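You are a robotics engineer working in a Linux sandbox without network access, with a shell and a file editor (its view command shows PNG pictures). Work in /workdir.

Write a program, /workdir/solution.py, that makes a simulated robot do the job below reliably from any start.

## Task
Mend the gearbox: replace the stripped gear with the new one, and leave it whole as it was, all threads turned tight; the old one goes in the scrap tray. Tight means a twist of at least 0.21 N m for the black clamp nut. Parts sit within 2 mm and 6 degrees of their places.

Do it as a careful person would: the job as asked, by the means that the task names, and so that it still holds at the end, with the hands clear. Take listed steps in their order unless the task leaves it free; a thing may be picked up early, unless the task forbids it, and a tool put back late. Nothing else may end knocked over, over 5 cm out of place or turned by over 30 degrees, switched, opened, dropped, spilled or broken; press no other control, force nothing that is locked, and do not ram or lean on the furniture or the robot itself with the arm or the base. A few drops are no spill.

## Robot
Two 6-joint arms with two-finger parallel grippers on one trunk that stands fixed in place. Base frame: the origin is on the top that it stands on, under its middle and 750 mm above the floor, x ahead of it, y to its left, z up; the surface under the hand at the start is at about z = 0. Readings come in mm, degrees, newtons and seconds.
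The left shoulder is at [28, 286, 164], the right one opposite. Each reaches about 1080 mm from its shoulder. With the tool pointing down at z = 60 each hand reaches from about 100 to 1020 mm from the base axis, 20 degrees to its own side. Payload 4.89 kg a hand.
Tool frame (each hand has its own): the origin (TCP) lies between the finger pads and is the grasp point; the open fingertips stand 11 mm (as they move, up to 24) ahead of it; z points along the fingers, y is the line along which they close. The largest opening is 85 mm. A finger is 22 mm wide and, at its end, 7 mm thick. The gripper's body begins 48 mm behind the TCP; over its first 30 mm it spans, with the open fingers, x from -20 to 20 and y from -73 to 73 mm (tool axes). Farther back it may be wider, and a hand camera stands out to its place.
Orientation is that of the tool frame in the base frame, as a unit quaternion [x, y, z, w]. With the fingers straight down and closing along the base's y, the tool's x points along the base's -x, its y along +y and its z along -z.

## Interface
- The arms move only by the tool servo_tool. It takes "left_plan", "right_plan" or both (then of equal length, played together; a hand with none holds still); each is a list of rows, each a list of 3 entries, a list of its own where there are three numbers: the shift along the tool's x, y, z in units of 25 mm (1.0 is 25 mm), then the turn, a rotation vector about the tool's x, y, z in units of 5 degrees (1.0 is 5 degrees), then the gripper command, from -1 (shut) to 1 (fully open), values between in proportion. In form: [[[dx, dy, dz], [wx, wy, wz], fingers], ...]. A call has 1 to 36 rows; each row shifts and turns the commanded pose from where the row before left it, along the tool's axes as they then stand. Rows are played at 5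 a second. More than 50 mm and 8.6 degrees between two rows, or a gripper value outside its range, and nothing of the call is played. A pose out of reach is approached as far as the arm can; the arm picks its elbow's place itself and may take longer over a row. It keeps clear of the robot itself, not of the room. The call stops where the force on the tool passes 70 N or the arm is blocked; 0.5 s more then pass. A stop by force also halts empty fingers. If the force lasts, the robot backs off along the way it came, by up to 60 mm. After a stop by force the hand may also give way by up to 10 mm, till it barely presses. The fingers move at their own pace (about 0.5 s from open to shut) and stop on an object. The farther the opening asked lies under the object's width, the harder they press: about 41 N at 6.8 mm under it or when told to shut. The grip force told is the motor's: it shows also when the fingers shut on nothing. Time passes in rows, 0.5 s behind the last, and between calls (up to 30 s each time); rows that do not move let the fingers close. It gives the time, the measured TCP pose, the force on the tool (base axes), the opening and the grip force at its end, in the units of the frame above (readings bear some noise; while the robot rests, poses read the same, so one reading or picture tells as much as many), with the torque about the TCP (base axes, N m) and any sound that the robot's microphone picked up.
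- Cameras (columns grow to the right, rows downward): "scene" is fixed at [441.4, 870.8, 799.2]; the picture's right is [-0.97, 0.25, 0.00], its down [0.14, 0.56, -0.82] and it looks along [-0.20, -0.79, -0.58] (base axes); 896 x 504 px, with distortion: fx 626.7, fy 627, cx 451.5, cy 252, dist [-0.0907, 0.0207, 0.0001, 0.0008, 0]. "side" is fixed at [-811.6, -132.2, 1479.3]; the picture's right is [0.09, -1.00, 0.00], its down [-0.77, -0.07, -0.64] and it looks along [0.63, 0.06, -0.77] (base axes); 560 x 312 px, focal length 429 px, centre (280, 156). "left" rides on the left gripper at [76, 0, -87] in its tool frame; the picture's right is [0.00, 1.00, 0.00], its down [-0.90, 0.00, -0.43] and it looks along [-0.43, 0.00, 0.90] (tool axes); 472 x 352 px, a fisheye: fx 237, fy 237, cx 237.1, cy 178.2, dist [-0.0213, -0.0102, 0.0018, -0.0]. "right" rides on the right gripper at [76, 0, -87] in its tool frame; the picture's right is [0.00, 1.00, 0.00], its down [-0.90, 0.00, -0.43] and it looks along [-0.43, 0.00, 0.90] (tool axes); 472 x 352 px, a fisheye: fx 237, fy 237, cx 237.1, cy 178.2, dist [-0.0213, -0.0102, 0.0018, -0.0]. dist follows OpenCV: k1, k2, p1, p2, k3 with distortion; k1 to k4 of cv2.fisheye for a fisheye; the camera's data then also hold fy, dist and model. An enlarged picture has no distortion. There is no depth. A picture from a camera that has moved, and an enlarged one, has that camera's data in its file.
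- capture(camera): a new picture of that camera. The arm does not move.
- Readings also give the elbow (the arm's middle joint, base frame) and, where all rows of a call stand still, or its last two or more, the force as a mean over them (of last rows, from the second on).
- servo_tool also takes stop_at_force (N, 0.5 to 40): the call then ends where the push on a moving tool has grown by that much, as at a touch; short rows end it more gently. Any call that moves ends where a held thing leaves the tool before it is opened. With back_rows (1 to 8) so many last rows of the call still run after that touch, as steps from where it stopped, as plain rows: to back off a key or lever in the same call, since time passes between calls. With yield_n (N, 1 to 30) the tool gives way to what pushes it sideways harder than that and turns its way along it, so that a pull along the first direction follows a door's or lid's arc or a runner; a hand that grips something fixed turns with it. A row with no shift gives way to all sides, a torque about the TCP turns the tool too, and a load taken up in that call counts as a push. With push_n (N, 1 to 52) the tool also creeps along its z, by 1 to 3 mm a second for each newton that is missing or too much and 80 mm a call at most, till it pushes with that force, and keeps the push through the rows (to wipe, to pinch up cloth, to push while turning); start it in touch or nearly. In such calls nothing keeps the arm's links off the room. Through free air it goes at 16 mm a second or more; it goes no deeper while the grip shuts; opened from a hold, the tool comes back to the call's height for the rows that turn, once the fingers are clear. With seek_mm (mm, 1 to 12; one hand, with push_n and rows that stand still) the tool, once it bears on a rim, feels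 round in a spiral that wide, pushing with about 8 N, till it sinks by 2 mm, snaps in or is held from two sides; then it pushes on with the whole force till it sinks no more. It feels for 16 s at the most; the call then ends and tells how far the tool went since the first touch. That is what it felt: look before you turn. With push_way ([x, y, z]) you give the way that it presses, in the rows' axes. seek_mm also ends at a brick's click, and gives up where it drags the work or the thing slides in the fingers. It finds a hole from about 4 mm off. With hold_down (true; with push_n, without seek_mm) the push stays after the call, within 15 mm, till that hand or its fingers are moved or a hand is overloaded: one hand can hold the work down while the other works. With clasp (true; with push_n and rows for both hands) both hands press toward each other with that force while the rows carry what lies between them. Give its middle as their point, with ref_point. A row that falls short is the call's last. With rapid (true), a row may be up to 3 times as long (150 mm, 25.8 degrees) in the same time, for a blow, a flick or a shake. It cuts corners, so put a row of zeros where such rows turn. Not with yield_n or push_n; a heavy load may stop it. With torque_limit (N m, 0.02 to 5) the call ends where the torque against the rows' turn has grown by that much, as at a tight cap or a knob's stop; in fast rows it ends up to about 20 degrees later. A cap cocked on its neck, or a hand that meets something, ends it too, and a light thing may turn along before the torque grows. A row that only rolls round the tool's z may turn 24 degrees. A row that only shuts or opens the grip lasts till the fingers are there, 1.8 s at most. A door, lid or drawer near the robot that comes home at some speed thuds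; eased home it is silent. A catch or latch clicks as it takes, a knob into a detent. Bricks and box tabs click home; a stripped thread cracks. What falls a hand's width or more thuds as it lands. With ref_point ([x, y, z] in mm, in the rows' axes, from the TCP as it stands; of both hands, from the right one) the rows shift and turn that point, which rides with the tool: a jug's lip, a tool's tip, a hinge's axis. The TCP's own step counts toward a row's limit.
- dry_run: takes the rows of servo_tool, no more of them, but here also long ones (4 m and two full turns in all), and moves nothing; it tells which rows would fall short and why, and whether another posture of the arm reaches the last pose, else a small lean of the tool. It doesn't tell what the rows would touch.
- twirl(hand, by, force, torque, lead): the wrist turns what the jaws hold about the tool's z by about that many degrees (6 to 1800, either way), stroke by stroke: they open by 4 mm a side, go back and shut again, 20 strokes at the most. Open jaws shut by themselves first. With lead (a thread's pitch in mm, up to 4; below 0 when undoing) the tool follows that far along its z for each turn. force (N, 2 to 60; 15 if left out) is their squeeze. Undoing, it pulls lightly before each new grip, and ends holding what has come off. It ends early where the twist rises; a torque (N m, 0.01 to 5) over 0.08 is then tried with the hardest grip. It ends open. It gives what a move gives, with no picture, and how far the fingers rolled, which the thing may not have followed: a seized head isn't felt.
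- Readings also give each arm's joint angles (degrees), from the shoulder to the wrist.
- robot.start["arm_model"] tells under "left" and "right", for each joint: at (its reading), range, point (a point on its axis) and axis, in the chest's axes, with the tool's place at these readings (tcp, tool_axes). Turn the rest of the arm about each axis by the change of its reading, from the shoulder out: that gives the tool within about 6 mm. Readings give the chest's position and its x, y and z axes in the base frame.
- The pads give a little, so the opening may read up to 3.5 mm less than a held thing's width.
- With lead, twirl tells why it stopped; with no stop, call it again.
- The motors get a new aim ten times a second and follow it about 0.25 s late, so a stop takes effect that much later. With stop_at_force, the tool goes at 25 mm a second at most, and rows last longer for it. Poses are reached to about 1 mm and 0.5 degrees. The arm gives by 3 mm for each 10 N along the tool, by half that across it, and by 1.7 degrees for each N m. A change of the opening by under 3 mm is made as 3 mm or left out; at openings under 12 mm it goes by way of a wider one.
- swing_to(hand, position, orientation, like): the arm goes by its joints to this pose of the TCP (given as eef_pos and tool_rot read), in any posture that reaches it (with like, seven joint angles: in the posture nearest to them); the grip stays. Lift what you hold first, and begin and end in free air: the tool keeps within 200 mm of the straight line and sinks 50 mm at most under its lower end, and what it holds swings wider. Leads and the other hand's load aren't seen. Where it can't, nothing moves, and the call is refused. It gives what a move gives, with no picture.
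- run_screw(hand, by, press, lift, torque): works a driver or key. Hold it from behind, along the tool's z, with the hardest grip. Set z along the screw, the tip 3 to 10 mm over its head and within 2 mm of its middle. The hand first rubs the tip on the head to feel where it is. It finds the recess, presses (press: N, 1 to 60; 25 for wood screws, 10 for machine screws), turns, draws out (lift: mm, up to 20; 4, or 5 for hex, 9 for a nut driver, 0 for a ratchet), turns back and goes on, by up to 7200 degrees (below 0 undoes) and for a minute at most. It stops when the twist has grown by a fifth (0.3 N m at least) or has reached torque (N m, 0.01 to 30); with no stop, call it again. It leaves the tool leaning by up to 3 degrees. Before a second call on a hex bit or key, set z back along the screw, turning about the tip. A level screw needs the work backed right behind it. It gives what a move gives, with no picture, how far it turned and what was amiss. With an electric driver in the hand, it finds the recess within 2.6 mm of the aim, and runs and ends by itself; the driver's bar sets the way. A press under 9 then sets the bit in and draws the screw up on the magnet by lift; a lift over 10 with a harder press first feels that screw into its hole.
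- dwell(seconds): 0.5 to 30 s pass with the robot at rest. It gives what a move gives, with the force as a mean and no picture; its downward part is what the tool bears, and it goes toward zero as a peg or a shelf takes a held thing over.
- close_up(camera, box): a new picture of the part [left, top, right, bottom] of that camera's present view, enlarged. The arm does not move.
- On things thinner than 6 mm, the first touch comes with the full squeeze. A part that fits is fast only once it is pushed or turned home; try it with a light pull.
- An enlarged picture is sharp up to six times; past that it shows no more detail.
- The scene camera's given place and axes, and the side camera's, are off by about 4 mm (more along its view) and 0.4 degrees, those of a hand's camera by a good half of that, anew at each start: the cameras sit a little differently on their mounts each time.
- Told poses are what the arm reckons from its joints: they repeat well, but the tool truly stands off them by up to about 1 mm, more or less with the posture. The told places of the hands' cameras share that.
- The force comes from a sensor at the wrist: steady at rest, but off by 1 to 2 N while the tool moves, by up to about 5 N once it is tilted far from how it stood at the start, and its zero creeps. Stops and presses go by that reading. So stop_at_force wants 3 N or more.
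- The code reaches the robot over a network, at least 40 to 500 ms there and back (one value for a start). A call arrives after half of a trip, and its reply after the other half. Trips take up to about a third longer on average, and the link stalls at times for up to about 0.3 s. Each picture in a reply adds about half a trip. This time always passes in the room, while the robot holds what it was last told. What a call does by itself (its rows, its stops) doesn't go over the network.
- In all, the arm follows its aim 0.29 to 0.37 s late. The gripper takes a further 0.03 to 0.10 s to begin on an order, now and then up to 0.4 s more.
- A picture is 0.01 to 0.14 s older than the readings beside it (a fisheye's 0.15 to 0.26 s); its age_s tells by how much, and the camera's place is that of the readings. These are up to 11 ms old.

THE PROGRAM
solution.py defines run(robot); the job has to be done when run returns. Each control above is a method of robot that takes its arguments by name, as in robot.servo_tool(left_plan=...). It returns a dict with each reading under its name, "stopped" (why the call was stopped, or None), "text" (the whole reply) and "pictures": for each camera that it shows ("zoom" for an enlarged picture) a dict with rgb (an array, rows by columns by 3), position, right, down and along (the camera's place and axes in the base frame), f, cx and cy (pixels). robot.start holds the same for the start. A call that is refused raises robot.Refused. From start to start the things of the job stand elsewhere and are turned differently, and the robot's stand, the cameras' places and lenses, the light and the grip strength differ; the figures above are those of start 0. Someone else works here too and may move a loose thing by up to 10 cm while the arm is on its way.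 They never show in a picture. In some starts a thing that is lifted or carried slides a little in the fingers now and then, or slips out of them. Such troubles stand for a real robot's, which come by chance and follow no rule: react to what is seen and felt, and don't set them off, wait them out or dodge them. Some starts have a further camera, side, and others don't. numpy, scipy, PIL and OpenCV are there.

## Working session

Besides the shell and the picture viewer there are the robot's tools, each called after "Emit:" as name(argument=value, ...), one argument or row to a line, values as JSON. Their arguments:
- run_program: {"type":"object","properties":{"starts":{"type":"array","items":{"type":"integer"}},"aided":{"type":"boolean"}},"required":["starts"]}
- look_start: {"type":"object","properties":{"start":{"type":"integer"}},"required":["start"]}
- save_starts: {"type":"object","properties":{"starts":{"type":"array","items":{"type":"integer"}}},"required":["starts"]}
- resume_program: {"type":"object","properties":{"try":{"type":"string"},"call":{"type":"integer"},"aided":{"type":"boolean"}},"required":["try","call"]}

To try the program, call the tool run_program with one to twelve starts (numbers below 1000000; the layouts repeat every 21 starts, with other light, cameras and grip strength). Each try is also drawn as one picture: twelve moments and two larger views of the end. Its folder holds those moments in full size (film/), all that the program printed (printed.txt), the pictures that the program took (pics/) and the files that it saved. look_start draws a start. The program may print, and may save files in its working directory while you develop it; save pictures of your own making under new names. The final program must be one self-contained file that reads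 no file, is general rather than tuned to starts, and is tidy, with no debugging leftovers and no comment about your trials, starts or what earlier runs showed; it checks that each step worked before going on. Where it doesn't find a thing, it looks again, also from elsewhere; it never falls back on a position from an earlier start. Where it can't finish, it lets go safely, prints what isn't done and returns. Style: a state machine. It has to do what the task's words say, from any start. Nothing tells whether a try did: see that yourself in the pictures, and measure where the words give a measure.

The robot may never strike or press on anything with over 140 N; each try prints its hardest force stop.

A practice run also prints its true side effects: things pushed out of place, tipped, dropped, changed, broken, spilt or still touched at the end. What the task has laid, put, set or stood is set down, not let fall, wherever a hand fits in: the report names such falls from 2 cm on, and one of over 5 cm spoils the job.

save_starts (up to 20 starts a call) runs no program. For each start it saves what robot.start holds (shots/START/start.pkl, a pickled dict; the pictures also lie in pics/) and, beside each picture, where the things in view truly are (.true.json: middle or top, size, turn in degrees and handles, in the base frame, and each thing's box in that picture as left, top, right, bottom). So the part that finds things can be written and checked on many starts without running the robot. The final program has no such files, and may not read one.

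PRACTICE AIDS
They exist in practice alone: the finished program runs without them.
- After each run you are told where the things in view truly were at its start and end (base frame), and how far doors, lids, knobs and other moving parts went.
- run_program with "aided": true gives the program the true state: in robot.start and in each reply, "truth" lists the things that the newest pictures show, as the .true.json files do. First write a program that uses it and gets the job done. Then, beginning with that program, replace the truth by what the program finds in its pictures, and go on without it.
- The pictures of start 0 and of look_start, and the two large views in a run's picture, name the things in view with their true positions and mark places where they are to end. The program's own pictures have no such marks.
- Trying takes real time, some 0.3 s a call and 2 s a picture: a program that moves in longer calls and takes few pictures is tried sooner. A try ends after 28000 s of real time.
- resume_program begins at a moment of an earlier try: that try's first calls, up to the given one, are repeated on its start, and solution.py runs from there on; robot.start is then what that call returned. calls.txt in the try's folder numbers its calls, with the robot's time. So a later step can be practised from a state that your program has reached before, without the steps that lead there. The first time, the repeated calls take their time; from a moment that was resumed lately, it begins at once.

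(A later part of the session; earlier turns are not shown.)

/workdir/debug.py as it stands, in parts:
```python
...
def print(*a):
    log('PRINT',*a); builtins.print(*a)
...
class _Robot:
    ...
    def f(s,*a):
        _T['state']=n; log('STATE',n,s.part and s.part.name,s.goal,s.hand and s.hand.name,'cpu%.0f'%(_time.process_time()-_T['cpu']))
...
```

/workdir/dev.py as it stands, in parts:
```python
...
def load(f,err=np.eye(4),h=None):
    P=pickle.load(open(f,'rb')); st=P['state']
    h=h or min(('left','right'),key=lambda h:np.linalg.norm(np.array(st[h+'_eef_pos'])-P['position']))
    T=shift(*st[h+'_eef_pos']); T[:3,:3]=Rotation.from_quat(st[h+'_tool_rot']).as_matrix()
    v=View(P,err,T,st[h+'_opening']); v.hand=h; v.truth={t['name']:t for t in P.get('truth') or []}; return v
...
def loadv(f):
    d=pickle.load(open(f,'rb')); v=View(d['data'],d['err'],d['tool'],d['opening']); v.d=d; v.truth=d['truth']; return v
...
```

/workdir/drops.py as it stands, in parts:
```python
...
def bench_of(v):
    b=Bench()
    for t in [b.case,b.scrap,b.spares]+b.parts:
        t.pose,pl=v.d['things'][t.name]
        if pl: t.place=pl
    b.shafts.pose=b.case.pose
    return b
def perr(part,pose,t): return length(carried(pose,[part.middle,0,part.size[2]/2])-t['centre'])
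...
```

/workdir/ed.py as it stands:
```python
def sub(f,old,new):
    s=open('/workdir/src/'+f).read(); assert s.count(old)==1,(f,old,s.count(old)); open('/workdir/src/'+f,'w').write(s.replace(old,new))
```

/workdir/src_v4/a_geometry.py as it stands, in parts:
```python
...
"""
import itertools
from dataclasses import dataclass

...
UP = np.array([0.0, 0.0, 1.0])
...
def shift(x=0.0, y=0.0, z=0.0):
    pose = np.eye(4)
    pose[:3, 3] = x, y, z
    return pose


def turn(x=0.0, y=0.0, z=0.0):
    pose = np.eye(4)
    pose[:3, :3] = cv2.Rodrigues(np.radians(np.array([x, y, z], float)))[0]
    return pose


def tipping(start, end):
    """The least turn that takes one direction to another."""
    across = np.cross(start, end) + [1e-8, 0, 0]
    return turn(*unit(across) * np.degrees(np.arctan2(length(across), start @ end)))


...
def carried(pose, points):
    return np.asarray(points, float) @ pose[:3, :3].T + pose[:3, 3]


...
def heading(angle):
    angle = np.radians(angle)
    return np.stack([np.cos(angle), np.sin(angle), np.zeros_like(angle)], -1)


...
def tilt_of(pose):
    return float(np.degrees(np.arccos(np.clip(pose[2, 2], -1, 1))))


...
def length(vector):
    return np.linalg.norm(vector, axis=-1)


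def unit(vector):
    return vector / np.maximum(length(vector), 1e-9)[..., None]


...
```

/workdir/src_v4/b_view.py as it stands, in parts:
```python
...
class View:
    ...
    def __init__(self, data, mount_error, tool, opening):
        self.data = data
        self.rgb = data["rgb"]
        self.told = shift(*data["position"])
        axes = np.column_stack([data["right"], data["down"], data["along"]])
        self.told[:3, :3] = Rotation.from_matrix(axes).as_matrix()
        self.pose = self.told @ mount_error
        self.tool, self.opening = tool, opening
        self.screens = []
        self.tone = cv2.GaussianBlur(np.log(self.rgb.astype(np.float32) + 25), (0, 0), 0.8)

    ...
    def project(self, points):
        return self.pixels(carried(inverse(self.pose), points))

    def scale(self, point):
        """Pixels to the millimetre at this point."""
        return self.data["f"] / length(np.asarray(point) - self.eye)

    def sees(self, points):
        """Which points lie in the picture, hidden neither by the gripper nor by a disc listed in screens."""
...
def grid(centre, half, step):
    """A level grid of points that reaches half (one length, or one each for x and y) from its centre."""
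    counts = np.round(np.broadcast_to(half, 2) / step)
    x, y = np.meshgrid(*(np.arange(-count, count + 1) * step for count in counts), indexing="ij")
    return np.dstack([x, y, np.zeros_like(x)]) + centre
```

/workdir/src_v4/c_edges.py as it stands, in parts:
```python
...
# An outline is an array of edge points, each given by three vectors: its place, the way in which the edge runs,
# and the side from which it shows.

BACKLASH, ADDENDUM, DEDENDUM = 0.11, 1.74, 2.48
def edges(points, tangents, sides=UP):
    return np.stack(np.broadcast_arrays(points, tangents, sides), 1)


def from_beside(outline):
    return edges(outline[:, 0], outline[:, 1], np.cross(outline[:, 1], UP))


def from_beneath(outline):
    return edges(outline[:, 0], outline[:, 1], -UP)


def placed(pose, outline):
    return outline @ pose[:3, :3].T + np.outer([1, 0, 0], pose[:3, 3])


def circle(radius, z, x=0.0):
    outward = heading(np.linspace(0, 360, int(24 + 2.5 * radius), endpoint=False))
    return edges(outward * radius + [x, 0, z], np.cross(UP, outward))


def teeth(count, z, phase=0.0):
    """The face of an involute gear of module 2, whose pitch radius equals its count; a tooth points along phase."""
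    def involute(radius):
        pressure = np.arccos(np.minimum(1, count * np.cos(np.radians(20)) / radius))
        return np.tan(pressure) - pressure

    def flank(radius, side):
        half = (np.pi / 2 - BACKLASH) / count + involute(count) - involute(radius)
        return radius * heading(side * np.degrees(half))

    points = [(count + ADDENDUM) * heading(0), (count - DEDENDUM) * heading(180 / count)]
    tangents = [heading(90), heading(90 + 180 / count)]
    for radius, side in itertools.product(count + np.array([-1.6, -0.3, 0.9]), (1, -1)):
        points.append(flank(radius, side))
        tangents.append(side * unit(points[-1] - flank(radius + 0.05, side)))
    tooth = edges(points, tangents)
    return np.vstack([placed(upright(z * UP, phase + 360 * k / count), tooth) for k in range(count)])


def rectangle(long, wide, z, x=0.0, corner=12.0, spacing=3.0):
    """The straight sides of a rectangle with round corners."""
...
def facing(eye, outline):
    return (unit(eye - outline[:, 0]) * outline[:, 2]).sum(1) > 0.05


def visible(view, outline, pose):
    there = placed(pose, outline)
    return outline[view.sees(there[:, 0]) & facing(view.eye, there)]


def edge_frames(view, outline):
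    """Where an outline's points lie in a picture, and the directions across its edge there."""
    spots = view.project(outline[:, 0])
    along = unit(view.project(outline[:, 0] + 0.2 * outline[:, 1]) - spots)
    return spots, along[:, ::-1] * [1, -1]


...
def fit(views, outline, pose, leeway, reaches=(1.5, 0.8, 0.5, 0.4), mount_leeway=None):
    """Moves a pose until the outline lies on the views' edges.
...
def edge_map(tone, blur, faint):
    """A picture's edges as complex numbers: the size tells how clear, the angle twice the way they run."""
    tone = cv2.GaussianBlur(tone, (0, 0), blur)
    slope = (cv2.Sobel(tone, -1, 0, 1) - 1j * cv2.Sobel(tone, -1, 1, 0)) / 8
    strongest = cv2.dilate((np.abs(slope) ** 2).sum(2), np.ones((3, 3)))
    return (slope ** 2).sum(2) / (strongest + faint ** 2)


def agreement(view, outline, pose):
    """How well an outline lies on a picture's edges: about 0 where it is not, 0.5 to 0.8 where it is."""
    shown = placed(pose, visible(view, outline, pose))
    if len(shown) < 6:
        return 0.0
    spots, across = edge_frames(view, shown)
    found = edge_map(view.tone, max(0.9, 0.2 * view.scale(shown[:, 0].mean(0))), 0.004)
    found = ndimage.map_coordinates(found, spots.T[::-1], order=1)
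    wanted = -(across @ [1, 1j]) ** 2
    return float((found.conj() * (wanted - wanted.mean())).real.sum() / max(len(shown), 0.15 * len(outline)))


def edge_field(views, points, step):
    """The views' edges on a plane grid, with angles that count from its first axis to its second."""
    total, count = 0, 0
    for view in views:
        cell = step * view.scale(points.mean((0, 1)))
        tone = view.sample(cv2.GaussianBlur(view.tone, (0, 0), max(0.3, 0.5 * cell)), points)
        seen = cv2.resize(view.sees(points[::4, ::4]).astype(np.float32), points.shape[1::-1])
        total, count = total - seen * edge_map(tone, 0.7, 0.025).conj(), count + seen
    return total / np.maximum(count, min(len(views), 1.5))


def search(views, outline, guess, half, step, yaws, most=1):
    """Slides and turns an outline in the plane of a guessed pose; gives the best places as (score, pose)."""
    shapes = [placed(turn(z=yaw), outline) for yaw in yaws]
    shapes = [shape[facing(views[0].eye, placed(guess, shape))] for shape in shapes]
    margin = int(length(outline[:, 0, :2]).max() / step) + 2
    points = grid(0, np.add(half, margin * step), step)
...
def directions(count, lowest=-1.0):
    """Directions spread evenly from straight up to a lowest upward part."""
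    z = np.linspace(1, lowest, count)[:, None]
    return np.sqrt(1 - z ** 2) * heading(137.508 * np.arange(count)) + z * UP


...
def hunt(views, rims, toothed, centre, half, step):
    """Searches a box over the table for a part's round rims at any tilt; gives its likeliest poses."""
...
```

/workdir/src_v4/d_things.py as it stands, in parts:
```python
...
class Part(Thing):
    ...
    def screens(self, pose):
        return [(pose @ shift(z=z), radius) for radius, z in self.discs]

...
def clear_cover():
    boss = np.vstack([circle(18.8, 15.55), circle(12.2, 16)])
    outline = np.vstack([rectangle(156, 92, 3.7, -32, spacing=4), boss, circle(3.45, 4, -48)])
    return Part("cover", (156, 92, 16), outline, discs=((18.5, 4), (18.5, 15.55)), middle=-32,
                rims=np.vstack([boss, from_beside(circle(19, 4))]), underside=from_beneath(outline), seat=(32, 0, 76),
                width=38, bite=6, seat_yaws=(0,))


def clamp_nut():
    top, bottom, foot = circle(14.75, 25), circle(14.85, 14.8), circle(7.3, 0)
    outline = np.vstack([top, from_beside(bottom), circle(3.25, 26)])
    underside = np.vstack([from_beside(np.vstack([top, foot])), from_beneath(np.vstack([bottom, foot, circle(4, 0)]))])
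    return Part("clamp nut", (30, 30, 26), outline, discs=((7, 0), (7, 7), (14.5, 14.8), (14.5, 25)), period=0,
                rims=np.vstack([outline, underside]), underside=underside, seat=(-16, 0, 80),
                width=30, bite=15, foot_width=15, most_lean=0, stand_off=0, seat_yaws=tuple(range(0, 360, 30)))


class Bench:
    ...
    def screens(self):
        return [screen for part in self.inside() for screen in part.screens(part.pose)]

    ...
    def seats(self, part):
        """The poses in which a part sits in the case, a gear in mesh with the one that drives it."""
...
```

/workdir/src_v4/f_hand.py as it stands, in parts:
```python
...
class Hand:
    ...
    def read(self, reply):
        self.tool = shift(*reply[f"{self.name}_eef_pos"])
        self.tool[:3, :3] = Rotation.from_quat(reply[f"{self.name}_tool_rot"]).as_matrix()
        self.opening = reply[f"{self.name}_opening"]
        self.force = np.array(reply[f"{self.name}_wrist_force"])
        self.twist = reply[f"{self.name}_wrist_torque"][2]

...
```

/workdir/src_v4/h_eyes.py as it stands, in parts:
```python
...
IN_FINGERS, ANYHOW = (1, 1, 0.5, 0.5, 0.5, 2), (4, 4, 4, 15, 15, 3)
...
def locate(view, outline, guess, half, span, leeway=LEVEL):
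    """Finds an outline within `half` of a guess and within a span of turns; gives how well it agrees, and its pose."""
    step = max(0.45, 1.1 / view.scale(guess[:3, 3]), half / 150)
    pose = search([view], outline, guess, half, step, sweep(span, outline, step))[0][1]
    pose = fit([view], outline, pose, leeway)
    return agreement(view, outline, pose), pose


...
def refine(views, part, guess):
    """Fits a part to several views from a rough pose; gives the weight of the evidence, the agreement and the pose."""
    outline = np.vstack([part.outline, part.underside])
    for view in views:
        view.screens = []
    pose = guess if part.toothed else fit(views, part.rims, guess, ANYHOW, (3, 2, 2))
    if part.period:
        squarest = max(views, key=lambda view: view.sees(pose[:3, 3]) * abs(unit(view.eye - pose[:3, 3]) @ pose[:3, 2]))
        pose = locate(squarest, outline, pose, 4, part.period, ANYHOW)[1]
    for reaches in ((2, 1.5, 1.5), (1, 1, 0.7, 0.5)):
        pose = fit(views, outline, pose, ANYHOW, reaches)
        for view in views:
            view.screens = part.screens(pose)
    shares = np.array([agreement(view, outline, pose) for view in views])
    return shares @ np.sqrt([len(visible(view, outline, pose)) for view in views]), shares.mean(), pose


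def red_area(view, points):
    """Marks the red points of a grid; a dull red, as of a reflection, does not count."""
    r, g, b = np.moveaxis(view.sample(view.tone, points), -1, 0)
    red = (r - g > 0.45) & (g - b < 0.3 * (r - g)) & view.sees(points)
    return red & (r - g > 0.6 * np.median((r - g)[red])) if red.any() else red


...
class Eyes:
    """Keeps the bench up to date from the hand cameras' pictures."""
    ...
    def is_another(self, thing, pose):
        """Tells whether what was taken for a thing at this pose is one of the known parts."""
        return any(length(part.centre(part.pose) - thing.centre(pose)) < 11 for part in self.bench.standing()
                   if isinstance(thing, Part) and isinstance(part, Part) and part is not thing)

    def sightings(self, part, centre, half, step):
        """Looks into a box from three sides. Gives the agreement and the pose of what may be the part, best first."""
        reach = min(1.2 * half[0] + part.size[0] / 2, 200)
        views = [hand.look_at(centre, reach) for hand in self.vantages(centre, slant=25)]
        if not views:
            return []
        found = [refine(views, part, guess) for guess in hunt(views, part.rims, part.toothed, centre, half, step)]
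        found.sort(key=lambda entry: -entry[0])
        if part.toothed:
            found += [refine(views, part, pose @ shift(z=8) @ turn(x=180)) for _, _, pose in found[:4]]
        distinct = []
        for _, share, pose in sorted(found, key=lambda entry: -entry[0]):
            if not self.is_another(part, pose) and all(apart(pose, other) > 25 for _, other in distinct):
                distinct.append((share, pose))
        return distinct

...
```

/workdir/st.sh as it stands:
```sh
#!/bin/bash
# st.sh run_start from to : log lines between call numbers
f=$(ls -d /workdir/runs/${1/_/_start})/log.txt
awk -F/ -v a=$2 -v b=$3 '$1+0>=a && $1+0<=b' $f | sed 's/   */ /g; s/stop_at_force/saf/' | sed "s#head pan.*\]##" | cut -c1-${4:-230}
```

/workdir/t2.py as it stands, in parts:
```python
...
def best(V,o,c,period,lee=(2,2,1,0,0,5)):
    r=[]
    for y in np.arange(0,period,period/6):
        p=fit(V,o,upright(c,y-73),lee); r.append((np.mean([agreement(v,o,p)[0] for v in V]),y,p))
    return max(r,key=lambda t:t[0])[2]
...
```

View /workdir/v/a.jpg

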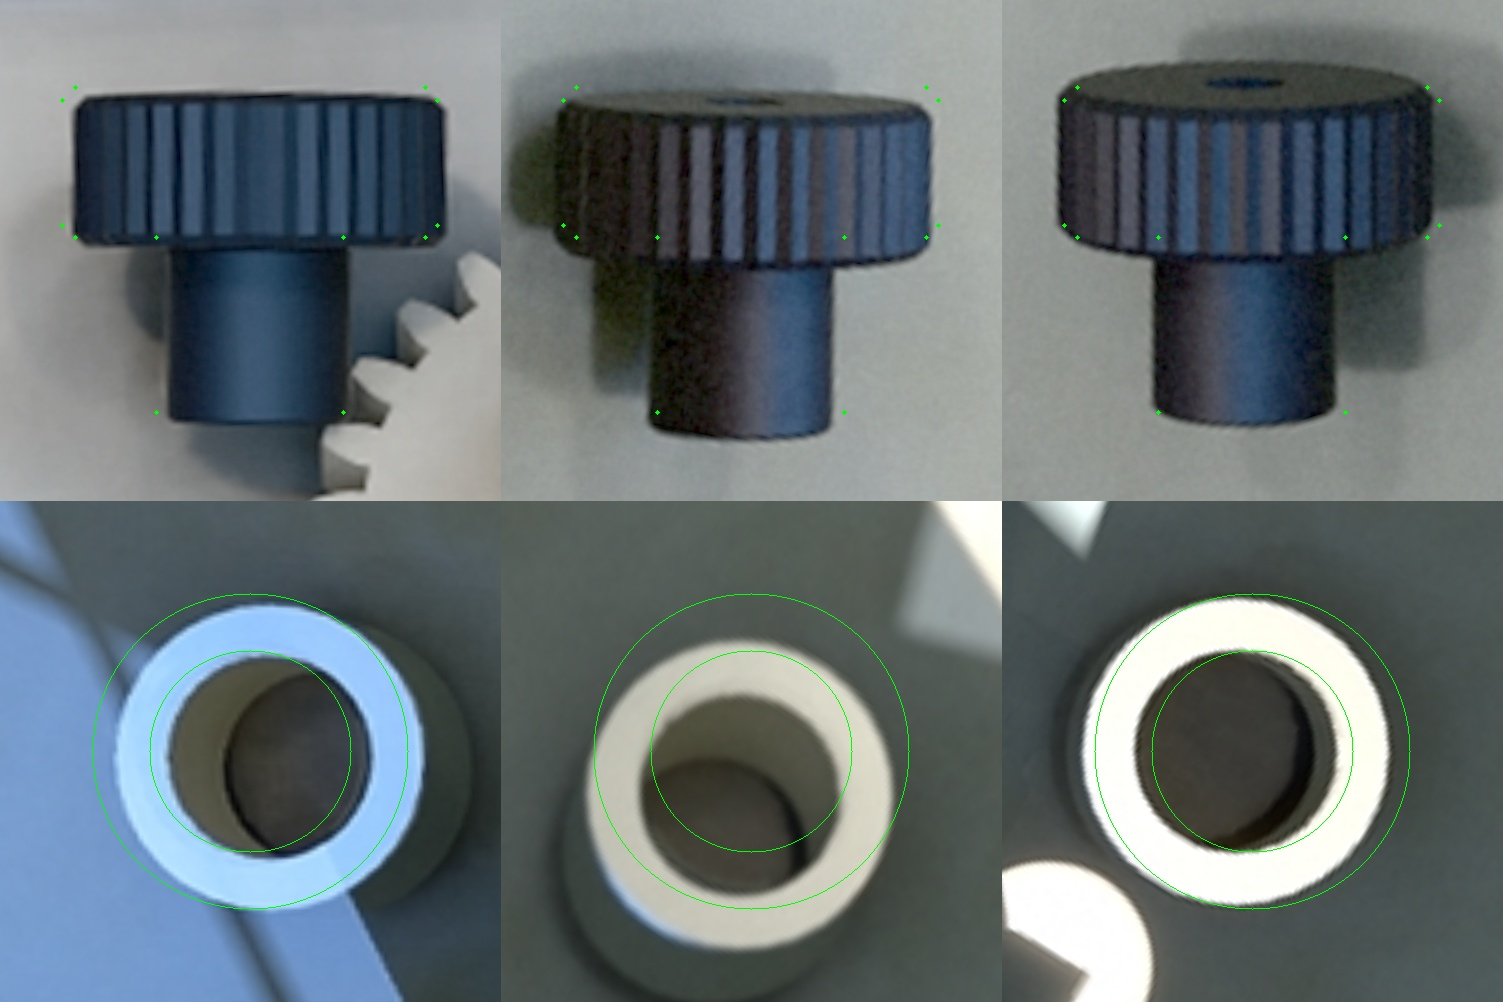

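```bash
cd /workdir && ./st.sh 025_123 283 312 170 | grep -v " loc " | head -40; echo ...; ./st.sh 025_123 340 368 170 | grep -v " loc " | head -50
```

```text
283/570 sight output gear None (176.7 -25.2 65.0) y-173.9 t0.0 err (-0.3 -0.2 -0.5) y0 truetilt 0
283/570 STATE approach cover case right cpu122
283/570 plan right lean 0 w 38 (509.9 -280.2 28.5) y36.6 t180.0 taker None
285/582 r 36 (510.1 -279.8 152.1) q144 F (-0.3 0.1 0.1) T0.03 op 85.1 0.1
286/582 sight cover None (509.9 -280.2 0.0) y66.6 t0.0 err (0.2 -0.6 0.0) y1 truetilt 0
286/582 STATE take cover case right cpu125
286/582 plan right lean 0 w 38 (509.9 -280.2 28.5) y36.6 t180.0 taker None
287/587 r 5 (510.0 -280.6 45.9) q144 F (-0.1 -0.2 0.1) T0.03 op 50.4 0.1
288/587 sight cover None (509.5 -280.4 0.0) y66.6 t0.0 err (-0.3 -0.8 0.0) y1 truetilt 0
288/587 settle (0.52 -0.19 -0.60) (0.14 -0.07 -0.06)
289/590 r 5 {'saf': 6} (510.3 -280.5 28.8) q144 F (-0.2 -0.1 -0.2) T0.03 op 50.4 0.2
290/592 r 1 (510.3 -280.5 29.0) q144 F (-0.8 -0.1 0.2) T0.00 op 37.5 43.5
290/592 STATE lift cover case right cpu127
291/594 r 6 (509.6 -280.5 152.2) q144 F (-0.5 0.4 -0.7) T0.00 op 0.0 34.0 stopped in row 6 (right hand): the held thing left the tool; the commanded pose is now the measu
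291/594 PRINT lift: the cover slipped out of the fingers
291/594 STATE recover cover case right cpu127
292/596 r 1 (509.5 -280.5 152.3) q144 F (-0.7 -0.2 -0.3) T0.00 op 85.1 0.1
292/596 STATE search cover table right cpu127
294/600 r 17 (480.6 -394.2 649.6) q-0 F (-0.4 -0.1 -0.4) T0.01 op 85.1 0.0
296/604 l 13 (507.8 -190.0 337.0) q-50 F (0.6 -0.7 -0.1) T-0.02 op 85.1 0.0
299/609 l 16 (482.6 396.2 645.7) q-1 F (-0.2 -0.7 -0.2) T0.01 op 85.1 0.0
301/612 r 11 (463.6 -359.3 337.9) q-80 F (-1.1 0.1 -0.4) T-0.02 op 85.1 0.2
304/617 r 12 (521.3 -288.0 352.4) q-150 F (-0.5 -0.1 -0.3) T0.03 op 85.1 0.1
305/617 sightings cover v60 | 0.68 (549.8 -214.9 0.4) y82.6 t0.4 err (-0.2 0.4 0.5) y1 truetilt 0 | 0.17 (535.5 -254.3 69.3) y79.5 t47.4 err (-21.4 -37.3 53.1) y-2 trueti
307/652 r 21 (480.7 -393.9 650.1) q0 F (-0.6 0.2 -0.3) T0.02 op 85.1 0.0
309/657 l 18 (469.1 -259.7 293.1) q83 F (0.0 -1.6 -1.7) T0.06 op 85.1 0.1
312/662 l 18 (482.1 396.3 645.6) q-1 F (-0.4 -0.3 -0.4) T0.00 op 85.1 0.0
...
340/757 r 20 (183.2 -81.4 151.2) q140 F (0.2 -0.2 -1.0) T0.02 op 38.1 44.6
341/757 PRINT aim: the gearbox is not where it was expected
341/757 STATE recover cover case right cpu522
341/757 STATE search cover case right cpu522
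343/763 r 20 (480.8 -394.7 648.8) q-0 F (-0.5 0.2 -1.7) T0.00 op 38.1 43.6
345/768 l 14 (237.6 3.8 329.2) q43 F (0.0 0.9 0.4) T0.06 op 85.1 0.0
347/768 find gearbox True (174.1 7.7 0.0) y-84.2 t0.0 err (1.1 0.7 -7.0) y-0 truetilt 0
347/768 STATE aim cover case right cpu524
349/774 l 14 (482.1 396.5 645.6) q-1 F (-0.7 -0.4 -0.6) T0.01 op 85.1 0.1
351/780 r 20 (182.8 -81.8 151.5) q140 F (0.3 -0.4 -1.0) T0.01 op 38.1 44.2
352/780 PRINT aim: the gearbox is not where it was expected
352/780 STATE recover cover case right cpu525
352/780 STATE search cover case right cpu525
354/786 r 20 (480.3 -395.0 649.7) q-0 F (-0.7 0.4 -1.1) T0.00 op 38.1 43.7
356/790 l 14 (237.3 3.9 329.0) q43 F (-0.3 0.8 0.4) T0.06 op 85.1 0.1
358/790 find gearbox True (174.1 7.7 0.0) y-84.2 t0.0 err (1.1 0.7 -7.0) y-0 truetilt 0
358/790 STATE aim cover case right cpu527
360/797 l 14 (482.2 396.5 646.0) q-1 F (-0.9 -0.1 -0.7) T0.01 op 85.1 0.0
362/803 r 20 (183.6 -81.6 152.2) q139 F (0.4 -0.1 0.6) T-0.01 op 37.5 44.1
363/803 PRINT aim: the gearbox is not where it was expected
363/803 STATE recover cover case right cpu528
363/803 STATE search cover case right cpu528
365/808 r 20 (455.6 -322.8 571.1) q22 F (-0.7 0.2 -0.3) T0.01 op 0.0 35.8 heard: thud stopped in row 17 (right hand): the held thing left the tool; the commanded pose is 
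365/808 PRINT search: the cover slipped out of the fingers
365/808 STATE recover cover case right cpu529
366/810 r 1 (455.7 -322.8 571.1) q21 F (-0.7 0.4 -0.2) T0.01 op 85.1 0.1
366/810 STATE search cover case right cpu529
368/814 r 12 (237.8 2.7 331.0) q44 F (0.0 -0.3 -0.6) T0.00 op 85.1 0.0
```

```bash
cd /workdir && for f in runs/0{15,16,18,22,24,25,27}*/log.txt; do grep -B1 -A1 "STATE lift cover case" $f | grep -o "op [0-9.]* [0-9.]*" | awk '{printf "%s/%d ",$2,$3}'; echo -n "| "; done; echo; cat runs/0{18,22,24,25,26,27}*/printed.txt | sort | uniq -c | sort -nr | head -30
```

```text
37.6/40 37.6/40 | | 38.0/39 38.0/39 | | 37.4/34 37.4/34 | 38.0/33 38.0/33 | 38.1/33 38.1/33 | 38.0/41 38.0/41 | 37.6/31 37.6/31 | 37.9/32 37.9/33 | 37.6/37 0.0/30 | | | | | | | | | | | | | | | 38.0/35 38.0/35 | 37.7/38 37.7/37 | 37.6/43 37.6/43 | 37.5/38 37.5/39 | 38.0/36 38.0/36 | 37.6/36 37.6/35 | 37.9/35 0.0/25 37.9/36 37.9/35 | 38.0/35 38.0/35 | 37.6/45 37.6/45 | | 37.6/36 37.6/36 | 37.4/39 37.4/40 | 37.6/36 37.6/36 | 38.0/32 38.0/33 | 37.6/42 37.6/41 | 37.9/41 37.9/40 | 38.0/41 38.0/41 | 38.1/44 38.1/44 | 37.9/38 37.9/38 | 38.0/40 37.5/40 | 37.9/38 37.9/38 | 37.6/43 37.6/44 | 38.0/41 38.0/41 | 37.6/41 37.6/41 | 37.8/38 37.8/37 | 38.1/43 38.1/43 | 37.9/38 37.9/38 | 38.0/37 38.0/37 38.0/37 38.0/37 | | 37.5/34 37.5/33 | | 38.1/37 44.7/0 38.1/38 38.1/37 | | | 37.6/41 37.6/41 | | 38.0/35 38.0/34 38.0/34 38.0/34 | | 37.5/43 0.0/34 38.1/44 38.1/44 | 37.5/33 37.5/34 | 37.6/39 37.6/39 | 37.9/39 37.9/39 | 37.6/40 37.6/40 | 
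     42 The gearbox is mended.
     18 approach: the cover cannot be taken as it lies
     13 search: the clamp nut is not to be seen
     10 hand_over: the left arm found no free way
      9 approach: the right arm found no free way
      7 search: the stripped gear is not to be seen
      6 set_down: the right arm found no free way
      6 set_down: the left arm found no free way
      6 set_down: the cover slipped out of the fingers
      5 set_down: the output gear did not come to stand where it should
      5 aim: the gearbox is not where it was expected
      4 take: the output gear is not where it was expected
      4 set_down: the clamp nut slipped out of the fingers
      4 hand_over: the right hand did not get hold of the stripped gear
      4 approach: no hand reaches the clamp nut
      3 take: the new gear is not where it was expected
      3 set_down: the stripped gear slipped out of the fingers
      3 seat: the output gear did not go home
      3 search: the right arm found no free way
      3 search: the cover is not to be seen
      3 lift: the cover slipped out of the fingers
      3 Not done: the stripped gear is not in the scrap tray; the new gear is not in its place; the output gear is not in its place; the cover is not in its place; the clamp nut is not in its place; the clamp nut has not been tightened.
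      2 take: the cover is not where it was expected
      2 search: the left arm found no free way
      2 approach: the left arm found no free way
      2 aim: the cover slipped out of the fingers
      2 Not done: the stripped gear is not in the scrap tray; the new gear is not in its place; the cover is not in its place; the clamp nut is not in its place; the clamp nut has not been tightened.
      2 Not done: the stripped gear is not in the scrap tray; the new gear is not in its place; the clamp nut is not in its place; the clamp nut has not been tightened.
      2 Not done: the output gear is not in its place; the cover is not in its place; the clamp nut is not in its place; the clamp nut has not been tightened.
      1 take: the fingers did not get hold of the cover
```

```bash
cd /workdir
python3 - <<'EOF'
import os,sys; os.chdir('/workdir'); sys.path.insert(0,'.')
from ed import sub
sub('a_geometry.py','import itertools\n','import copy\nimport itertools\n')
sub('b_view.py','        self.screens = []\n','        self.screens, self.edge_maps = [], {}\n')
sub('c_edges.py','''# and the side from which it shows.
''','''# and the side from which it shows. A side longer than one stands for a flank, which shows only in a grazing view.
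''')
sub('c_edges.py','''def teeth(count''','''def flanks(radius, low, high):
    """The lines along which a cylinder's wall may stand out against the background."""
    outward, heights = heading(np.arange(0, 360, 12)), np.arange(low, high + 0.1)
    return np.vstack([edges(radius * outward + z * UP, UP, 5 * outward) for z in heights])


def teeth(count''')
sub('c_edges.py','''    return (unit(eye - outline[:, 0]) * outline[:, 2]).sum(1) > 0.05
''','''    points, tangents, sides = outline.transpose(1, 0, 2)
    squareness = (np.cross(tangents, unit(np.cross(eye - points, tangents))) * sides).sum(1)
    return (squareness > 0.05) & (squareness < 1.1)
''')
sub('c_edges.py','''def agreement(view, outline, pose):
    """How well an outline lies on a picture's edges: about 0 where it is not, 0.5 to 0.8 where it is."""
    shown = placed(pose, visible(view, outline, pose))
    if len(shown) < 6:
        return 0.0
    spots, across = edge_frames(view, shown)
    found = edge_map(view.tone, max(0.9, 0.2 * view.scale(shown[:, 0].mean(0))), 0.004)
    found = ndimage.map_coordinates(found, spots.T[::-1], order=1)
    wanted = -(across @ [1, 1j]) ** 2
    return float((found.conj() * (wanted - wanted.mean())).real.sum() / max(len(shown), 0.15 * len(outline)))
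''','''def agreements(view, outline, pose, moves):
    """How well an outline lies on a picture's edges after each of several small moves."""
    shown = placed(pose, visible(view, outline, pose))
    if len(shown) < 6:
        return np.zeros(len(moves))
    (spots, across), centre = edge_frames(view, shown), shown[:, 0].mean(0)
    spots = spots[:, None] + view.project(centre + moves) - view.project(centre)
    blur = round(max(0.9, 0.2 * view.scale(centre)), 1)
    if blur not in view.edge_maps:
        view.edge_maps[blur] = edge_map(view.tone, blur, 0.004)
    found = ndimage.map_coordinates(view.edge_maps[blur], spots.T[::-1], order=1)
    wanted = -(across @ [1, 1j]) ** 2
    return (found.conj() @ (wanted - wanted.mean())).real / max(len(shown), min(0.15 * len(outline), 100))


def agreement(view, outline, pose):
    """About 0 where the thing is not, 0.5 to 0.8 where it is."""
    return float(agreements(view, outline, pose, np.zeros((1, 3)))[0])


def triangulate(views, outline, pose, reach, slack=1.5):
    """Shifts a pose to where the views show the outline. Gives it, and the views moved a little so that they agree."""
    planes = np.array([tipping(UP, pose[:3, 3] - view.eye)[:3, :2].T for view in views])
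    steps = grid(0, reach, 0.4)[..., :2].reshape(-1, 2)
    scores = np.array([agreements(view, outline, pose, steps @ plane) for view, plane in zip(views, planes)])
    seen, trust = steps[(scores - 0.005 * length(steps)).argmax(1)], scores.max(1, keepdims=True).clip(0.01)
    common = np.linalg.lstsq((planes * trust[..., None]).reshape(-1, 3), (seen * trust).ravel(), rcond=0.05)[0]
    views = [copy.copy(view) for view in views]
    for view, plane, rest in zip(views, planes, planes @ common - seen):
        view.pose = shift(*unit(rest) * min(length(rest), slack) @ plane) @ view.pose
    return shift(*common) @ pose, views
''')
sub('d_things.py','''    outline = np.vstack([rectangle(156, 92, 3.7, -32, spacing=4), boss, circle(3.45, 4, -48)])
''','''    outline = np.vstack([rectangle(156, 92, 3.7, -32, spacing=4), boss, circle(3.45, 4, -48)])
    ring = from_beneath(np.vstack([circle(18.8, 0), circle(12.2, 0)]))
    underside = np.vstack([from_beneath(rectangle(156, 92, 0.3, -32, spacing=4)), ring])
''')
sub('d_things.py','''rims=np.vstack([boss, from_beside(circle(19, 4))]), underside=from_beneath(outline), seat''','''rims=np.vstack([boss, from_beside(circle(19, 4)), ring]), underside=underside, seat''')
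sub('d_things.py','''    underside = np.vstack([from_beside(np.vstack([top, foot])), from_beneath(np.vstack([bottom, foot, circle(4, 0)]))])
''','''    rims = np.vstack([from_beside(foot), from_beneath(np.vstack([circle(14.6, 14.2), foot, circle(4, 0)]))])
    underside = np.vstack([rims, from_beside(circle(14.6, 25.8)), flanks(7.3, 1, 13), flanks(14.9, 15, 25)])
''')
sub('d_things.py','rims=np.vstack([outline, underside]), underside','rims=np.vstack([outline, rims, from_beside(top)]), underside')
sub('h_eyes.py','''half / 150)
''','''half / 150, span * length(outline[:, 0]).max() / 24000)
''')
sub('h_eyes.py','''    for view in views:
        view.screens = []
    pose = guess if part.toothed else fit(views, part.rims, guess, ANYHOW, (3, 2, 2))
    if part.period:
        squarest = max(views, key=lambda view: view.sees(pose[:3, 3]) * abs(unit(view.eye - pose[:3, 3]) @ pose[:3, 2]))
        pose = locate(squarest, outline, pose, 4, part.period, ANYHOW)[1]
    for reaches in ((2, 1.5, 1.5), (1, 1, 0.7, 0.5)):
        pose = fit(views, outline, pose, ANYHOW, reaches)
        for view in views:
            view.screens = part.screens(pose)
    shares = np.array([agreement(view, outline, pose) for view in views])
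    return shares @ np.sqrt([len(visible(view, outline, pose)) for view in views]), shares.mean(), pose
''','''    pose = guess if part.toothed else fit(views, part.rims, guess, ANYHOW, (3, 2, 2))
    if part.period:
        squarest = max(views, key=lambda view: view.sees(pose[:3, 3]) * abs(unit(view.eye - pose[:3, 3]) @ pose[:3, 2]))
        pose = locate(squarest, outline, pose, 4, part.period, ANYHOW)[1]
    for reach, reaches in ((4, (1.5, 1.5, 1) if part.toothed else (4, 3, 2)), (2, (1, 1, 0.7, 0.5))):
        pose, agreeing = triangulate(views, outline, pose, reach)
        for view in agreeing:
            view.screens = view.screens + part.screens(pose)
        pose = fit(agreeing, outline, pose, ANYHOW, reaches)
    shares = np.array([agreement(view, outline, pose) for view in agreeing])
    return shares @ np.sqrt([len(visible(view, outline, pose)) for view in agreeing]), shares.mean(), pose
''')
EOF
cat > t33.py <<'EOF'
# evaluate the hypothesis search on the drop sets
import os; os.environ['OMP_NUM_THREADS']=os.environ['OPENBLAS_NUM_THREADS']='1'
from drops import *
from multiprocessing import Pool
cv2.setNumThreads(1)
S=pickle.load(open('drops.pkl','rb'))
def good(part,p,t): return perr(part,p,t)<4 and abs(tilt_of(p)-t['tilt'])<8
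def one(s):
    t0=time.time(); vs=[loadv(f) for f in s['fs']]; b=bench_of(vs[0]); part=[p for p in b.parts if p.name==s['name']][0]; t=s['t']; part.place='lost'
    wide=abs(s['c'][2]-52)<4 and s['field']>150
    half,step=((150,150,54),3.0) if wide else ((24,24,24),1.5)
    if np.abs(s['c']-t['centre'])[:2].max()>half[0]+abs(part.middle): return
    if 'likely_poses' in globals(): found=likely_poses(vs,part,s['c'],half,step,b.seats(part)[:1])
    else: found=sorted((refine(vs,part,g) for g in hunt(vs,part.rims,part.toothed,s['c'],half,step)),key=lambda e:-e[0])
    E=Eyes(b,None,None); found=[f for f in found if not E.is_another(part,f[2])]
    G=[f for f in found if good(part,f[2],t)]; B=[f for f in found if not good(part,f[2],t)]; F=[f for f in B if perr(part,f[2],t)>25]
    d=lambda L:'%.1f/%.2f e%.1f t%.0f'%(L[0][0],L[0][1],perr(part,L[0][2],t),tilt_of(L[0][2])) if L else '-'
    return '%s %-12s %-5s t%-3d %s good(%d) %s | bad %s | far %s  %.0fs'%('ok ' if G and G[0] is found[0] else 'near' if perr(part,found[0][2],t)<20 else 'BAD',s['id'],s['name'][:5],t['tilt'],'W' if wide else 'c',len(G),d(G),d(B),d(F),time.time()-t0)
if __name__=='__main__':
    skip=('025_112:4','025_112:6','025_112:7','025_112:8','025_112:9','025_110:4','025_110:5','025_119:6','025_119:7','025_119:9')
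    T=[s for s in S if any(a in s['id']+s['name'] for a in sys.argv[1:] or ['']) and not s['id'].startswith(skip)]
    with Pool(2) as P:
        for r in P.imap(one,T):
            if r: print(r,flush=True)
EOF
timeout 570 python3 t33.py
```

```text
BAD 022_70:50    cover t0   c good(0) - | bad 7.8/0.17 e122.1 t137 | far 7.8/0.17 e122.1 t137  11s
ok  022_70:53    cover t0   c good(1) 38.2/0.79 e1.0 t0 | bad 25.0/0.55 e3.3 t175 | far 13.3/0.30 e64.0 t126  14s
ok  025_105:28   cover t19  c good(2) 30.8/0.64 e0.9 t19 | bad 13.5/0.28 e10.3 t12 | far 10.3/0.21 e38.1 t45  13s
ok  025_105:59   cover t35  c good(2) 32.5/0.68 e1.0 t35 | bad 21.2/0.47 e11.5 t145 | far 10.0/0.21 e48.3 t42  15s
ok  025_106:36   strip t0   c good(1) 35.1/0.62 e0.5 t0 | bad 24.0/0.50 e12.2 t180 | far 5.3/0.11 e39.4 t135  7s
BAD 025_106:43   strip t0   c good(0) - | bad 2.4/0.05 e105.9 t48 | far 2.4/0.05 e105.9 t48  6s
ok  025_106:46   strip t0   c good(2) 37.0/0.66 e1.0 t0 | bad 24.8/0.52 e13.0 t180 | far 2.9/0.06 e28.6 t132  10s
ok  025_107:21   clamp t180 c good(1) 22.2/0.50 e0.4 t179 | bad 15.8/0.43 e13.0 t4 | far 7.8/0.16 e45.4 t119  8s
BAD 025_107:53   outpu t0   c good(0) - | bad 3.6/0.07 e118.4 t135 | far 3.6/0.07 e118.4 t135  6s
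ok  025_107:56   outpu t0   c good(1) 43.4/0.75 e0.7 t0 | bad 33.7/0.63 e24.6 t180 | far 5.4/0.09 e26.4 t49  7s
BAD 025_108:22   cover t0   c good(0) - | bad 5.4/0.11 e211.4 t16 | far 5.4/0.11 e211.4 t16  16s
BAD 025_108:25   cover t0   c good(0) - | bad 16.6/0.34 e21.5 t25 | far 12.8/0.27 e32.1 t47  20s
BAD 025_109:25   cover t30  c good(0) - | bad 4.9/0.10 e142.7 t8 | far 4.9/0.10 e142.7 t8  25s
ok  025_109:28   cover t30  c good(3) 31.2/0.65 e1.2 t30 | bad 12.2/0.25 e7.6 t49 | far 8.9/0.20 e37.0 t154  23s
ok  025_109:61   cover t0   c good(3) 36.5/0.75 e1.2 t0 | bad 11.5/0.24 e3.7 t59 | far 9.0/0.19 e68.0 t57  23s
ok  025_110:21   clamp t62  c good(2) 18.3/0.46 e0.8 t62 | bad 12.0/0.25 e11.6 t145 | far 11.4/0.28 e38.2 t23  15s
ok  025_110:30   clamp t62  c good(2) 18.8/0.47 e1.1 t61 | bad 11.3/0.29 e37.0 t26 | far 11.3/0.29 e37.0 t26  14s
ok  025_110:39   clamp t62  c good(1) 12.6/0.30 e1.4 t59 | bad 11.3/0.29 e38.8 t20 | far 11.3/0.29 e38.8 t20  14s
ok  025_112:22   clamp t90  c good(2) 17.3/0.38 e1.5 t89 | bad 10.5/0.26 e24.0 t21 | far -  14s
ok  025_112:31   clamp t90  c good(3) 17.2/0.39 e2.5 t90 | bad 9.2/0.23 e12.8 t29 | far -  13s
BAD 025_113:30   strip t0   c good(0) - | bad 1.7/0.04 e170.2 t105 | far 1.7/0.04 e170.2 t105  11s
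near 025_113:33   strip t0   c good(1) 13.4/0.24 e1.6 t7 | bad 27.3/0.57 e12.1 t180 | far 3.7/0.08 e48.1 t151  13s
ok  025_113:53   new g t0   c good(1) 43.0/0.76 e2.6 t0 | bad 34.2/0.71 e9.6 t180 | far 3.4/0.06 e29.8 t10  14s
ok  025_119:25   cover t5   c good(2) 35.8/0.74 e1.8 t5 | bad 24.5/0.54 e2.5 t175 | far 11.3/0.24 e31.2 t54  22s
near 025_119:42   strip t43  c good(0) - | bad 5.3/0.11 e11.3 t138 | far 3.4/0.07 e29.5 t150  14s
near 025_119:51   strip t43  c good(0) - | bad 4.6/0.10 e13.2 t138 | far 3.5/0.06 e27.3 t42  14s
BAD 025_121:22   cover t0   c good(0) - | bad 7.2/0.16 e95.3 t165 | far 7.2/0.16 e95.3 t165  24s
ok  025_121:25   cover t0   c good(3) 36.2/0.75 e1.3 t0 | bad 11.2/0.25 e10.1 t128 | far 10.8/0.22 e32.4 t40  24s
BAD 025_121:57   cover t0   c good(0) - | bad 4.1/0.09 e129.2 t128 | far 4.1/0.09 e129.2 t128  20s
ok  025_121:60   cover t0   c good(3) 35.7/0.74 e1.7 t0 | bad 15.9/0.35 e4.2 t165 | far 10.0/0.22 e28.1 t53  25s
BAD 025_122:22   cover t0   c good(0) - | bad 9.1/0.19 e97.3 t24 | far 9.1/0.19 e97.3 t24  24s
BAD 025_122:25   cover t0   c good(0) - | bad 10.8/0.22 e77.3 t22 | far 10.8/0.22 e77.3 t22  25s
BAD 025_122:28   cover t0   c good(0) - | bad 13.4/0.28 e40.9 t46 | far 13.4/0.28 e40.9 t46  24s
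ok  025_123:21   clamp t0   c good(5) 20.8/0.59 e0.6 t1 | bad 12.6/0.27 e35.8 t167 | far 12.6/0.27 e35.8 t167  15s
BAD 025_123:60   cover t0   c good(0) - | bad 5.4/0.11 e100.1 t5 | far 5.4/0.11 e100.1 t5  22s
ok  025_123:63   cover t0   c good(1) 35.0/0.72 e2.1 t1 | bad 18.5/0.38 e8.2 t21 | far 16.9/0.35 e48.9 t15  24s
ok  025_123:101  cover t172 c good(1) 30.8/0.68 e1.9 t174 | bad 24.2/0.50 e1.1 t4 | far 12.1/0.27 e33.4 t134  25s
BAD 025_123:107  cover t172 c good(0) - | bad 6.9/0.14 e52.4 t34 | far 6.9/0.14 e52.4 t34  23s
```

```bash
cd /workdir && python3 - <<'EOF'
import os,sys; os.chdir('/workdir'); sys.path.insert(0,'.')
from ed import sub
sub('h_eyes.py','''def red_area(''','''def lookalikes(part, pose):
    """Poses that are easily taken for this one: turned over about its widest face, or tipped another way."""
    face = max(part.discs)[1]
    axes = [pose[:3, 2], -pose[:3, 2], *directions(2 if part.period else 16)]
    return [shift(*carried(pose, face * UP)) @ tipping(UP, axis) @ shift(z=-z) for axis in axes for z in (0, face)]


def likely_poses(views, part, centre, half, step, guesses):
    """Refines given guesses and those that a hunt through a box yields, then the lookalikes of the best."""
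    guesses = guesses + hunt(views, part.rims, part.toothed, centre, half, step)
    found = []
    for count in (3, 1, 0):
        found = sorted(found + [refine(views, part, guess) for guess in guesses], key=lambda entry: -entry[0])
        guesses = [guess for _, _, pose in found[:count] for guess in lookalikes(part, pose)]
    return found


def red_area(''')
sub('h_eyes.py','''        found = [refine(views, part, guess) for guess in hunt(views, part.rims, part.toothed, centre, half, step)]
        found.sort(key=lambda entry: -entry[0])
        if part.toothed:
            found += [refine(views, part, pose @ shift(z=8) @ turn(x=180)) for _, _, pose in found[:4]]
        distinct = []
        for _, share, pose in sorted(found, key=lambda entry: -entry[0]):
''','''        distinct = []
        for _, share, pose in likely_poses(views, part, centre, half, step, [guess]):
''')
s=open('t33.py').read()
s=s.replace("wide=abs(s['c'][2]-52)<4 and s['field']>150","wide=s['field']>150\n    if wide: s['c']=np.array([*part.pose[:2,3],52])")
s=s.replace("b.seats(part)[:1])","[p for p in b.seats(part)[:1] if length(p[:2,3]-s['c'][:2])<half[0]+60])")
s=s.replace("'025_119:9')","'025_119:9','025_119:10','025_119:8','025_112:5','025_123:8','025_123:9','025_123:104','025_123:107','025_123:110')")
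open('t33.py','w').write(s)
EOF
python3 t33.py > t33.out 2>&1; cat t33.out
```

```text
Still running in the background as job /tmp/bash_jobs.1000/49b3da19577b (pid 10383).
```

```bash
cd /workdir && cut -d'|' -f1,2 t33.out
```

```text
ok  022_70:50    cover t0   W good(14) 35.5/0.73 e0.8 t0 | bad 28.9/0.64 e3.7 t175 
ok  022_70:53    cover t0   c good(15) 38.2/0.79 e1.0 t0 | bad 25.1/0.55 e3.2 t175 
ok  025_105:25   cover t19  W good(12) 28.4/0.59 e1.9 t17 | bad 25.3/0.56 e1.6 t158 
ok  025_105:28   cover t19  c good(11) 30.8/0.64 e0.9 t19 | bad 22.9/0.51 e3.2 t161 
ok  025_105:56   cover t35  W good(3) 27.9/0.58 e0.7 t35 | bad 19.7/0.43 e139.9 t179 
ok  025_105:59   cover t35  c good(9) 32.5/0.68 e1.0 t35 | bad 21.2/0.47 e11.5 t145 
ok  025_106:33   strip t0   W good(13) 16.8/0.30 e0.6 t0 | bad 9.8/0.20 e12.0 t179 
ok  025_106:36   strip t0   c good(17) 38.0/0.67 e0.5 t0 | bad 26.2/0.54 e12.2 t180 
ok  025_106:43   strip t0   W good(13) 9.1/0.16 e0.8 t0 | bad 2.9/0.05 e23.2 t1 
ok  025_106:46   strip t0   c good(18) 37.0/0.66 e1.0 t0 | bad 24.9/0.52 e13.0 t180 
ok  025_107:18   clamp t180 W good(6) 25.2/0.53 e0.5 t179 | bad 19.8/0.50 e12.1 t38 
ok  025_107:21   clamp t180 c good(13) 23.9/0.54 e0.5 t179 | bad 16.8/0.46 e13.2 t4 
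ok  025_107:53   outpu t0   W good(9) 13.4/0.23 e0.5 t0 | bad 3.7/0.06 e68.5 t46 
ok  025_107:56   outpu t0   c good(15) 43.4/0.75 e0.7 t0 | bad 35.4/0.66 e24.6 t180 
near 025_108:22   cover t0   W good(0) - | bad 14.8/0.30 e13.8 t39 
BAD 025_108:25   cover t0   c good(0) - | bad 16.6/0.34 e21.5 t25 
ok  025_109:25   cover t30  W good(3) 29.4/0.61 e1.4 t30 | bad 21.0/0.43 e161.6 t6 
ok  025_109:28   cover t30  c good(15) 31.2/0.65 e1.2 t30 | bad 19.5/0.43 e34.7 t151 
ok  025_109:58   cover t0   W good(17) 35.2/0.73 e1.1 t1 | bad 31.0/0.68 e5.2 t175 
ok  025_109:61   cover t0   c good(19) 36.5/0.75 e1.2 t0 | bad 25.3/0.56 e4.0 t174 
BAD 025_110:18   clamp t62  W good(0) - | bad 12.5/0.27 e156.6 t135 
ok  025_110:21   clamp t62  c good(6) 18.3/0.46 e0.8 t62 | bad 12.0/0.25 e11.6 t145 
ok  025_110:27   clamp t62  W good(4) 16.1/0.38 e0.7 t61 | bad 12.8/0.27 e7.2 t165 
ok  025_110:30   clamp t62  c good(6) 19.3/0.48 e1.1 t61 | bad 12.1/0.32 e43.1 t2 
ok  025_110:36   clamp t62  W good(5) 16.0/0.38 e0.7 t61 | bad 12.8/0.27 e6.5 t174 
ok  025_110:39   clamp t62  c good(5) 18.8/0.47 e1.2 t60 | bad 11.6/0.31 e43.6 t4 
ok  025_112:19   clamp t90  W good(6) 19.1/0.42 e3.2 t89 | bad 16.5/0.37 e6.2 t89 
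ok  025_112:22   clamp t90  c good(8) 19.1/0.42 e1.6 t89 | bad 10.5/0.26 e24.0 t21 
ok  025_112:28   clamp t90  W good(5) 20.8/0.46 e3.5 t89 | bad 13.9/0.30 e119.2 t165 
ok  025_112:31   clamp t90  c good(9) 18.4/0.42 e2.6 t90 | bad 13.6/0.30 e7.1 t89 
ok  025_112:37   clamp t90  W good(12) 20.0/0.44 e3.3 t88 | bad 14.9/0.39 e16.5 t8 
ok  025_113:30   strip t0   W good(14) 12.8/0.23 e1.1 t0 | bad 8.2/0.17 e12.1 t180 
ok  025_113:33   strip t0   c good(18) 37.0/0.66 e1.0 t0 | bad 27.3/0.57 e12.1 t180 
ok  025_113:50   new g t0   W good(13) 22.8/0.40 e3.6 t0 | bad 17.1/0.35 e8.7 t180 
ok  025_113:53   new g t0   c good(14) 45.3/0.80 e2.6 t0 | bad 34.2/0.71 e9.6 t180 
ok  025_119:22   cover t5   W good(12) 35.9/0.74 e2.7 t5 | bad 30.3/0.67 e3.1 t172 
ok  025_119:25   cover t5   c good(18) 35.8/0.74 e1.8 t5 | bad 25.0/0.56 e5.4 t175 
ok  025_119:39   strip t43  W good(6) 8.1/0.15 e2.4 t42 | bad 3.9/0.08 e46.3 t170 
near 025_119:42   strip t43  c good(4) 11.3/0.20 e2.2 t40 | bad 17.6/0.36 e10.5 t137 
ok  025_119:48   strip t43  W good(3) 6.3/0.12 e2.5 t36 | bad 4.8/0.09 e4.2 t38 
near 025_119:51   strip t43  c good(4) 12.2/0.22 e1.9 t40 | bad 17.8/0.37 e10.8 t137 
BAD 025_119:57   strip t43  W good(1) 2.8/0.05 e3.0 t47 | bad 4.5/0.08 e32.7 t5 
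ok  025_121:22   cover t0   W good(13) 36.9/0.76 e2.0 t0 | bad 30.6/0.67 e1.9 t175 
ok  025_121:25   cover t0   c good(19) 36.2/0.75 e1.3 t0 | bad 24.8/0.55 e2.4 t174 
ok  025_121:57   cover t0   W good(13) 35.1/0.72 e2.2 t1 | bad 28.7/0.63 e2.5 t175 
ok  025_121:60   cover t0   c good(19) 36.0/0.75 e1.7 t0 | bad 24.7/0.55 e1.2 t179 
BAD 025_122:22   cover t0   W good(0) - | bad 11.4/0.25 e101.8 t108 
BAD 025_122:25   cover t0   c good(0) - | bad 10.8/0.22 e77.3 t22 
BAD 025_122:28   cover t0   c good(0) - | bad 13.4/0.28 e40.9 t46 
ok  025_123:18   clamp t0   W good(8) 23.8/0.62 e1.3 t4 | bad 20.3/0.54 e2.4 t10 
ok  025_123:21   clamp t0   c good(21) 21.0/0.59 e0.6 t1 | bad 12.9/0.35 e3.9 t17 
ok  025_123:60   cover t0   W good(13) 35.6/0.73 e0.9 t0 | bad 30.9/0.68 e3.7 t174 
ok  025_123:63   cover t0   c good(17) 35.0/0.72 e2.1 t1 | bad 27.9/0.61 e2.0 t174 
ok  025_123:101  cover t172 c good(14) 31.3/0.69 e2.0 t174 | bad 25.1/0.52 e1.2 t2 
```

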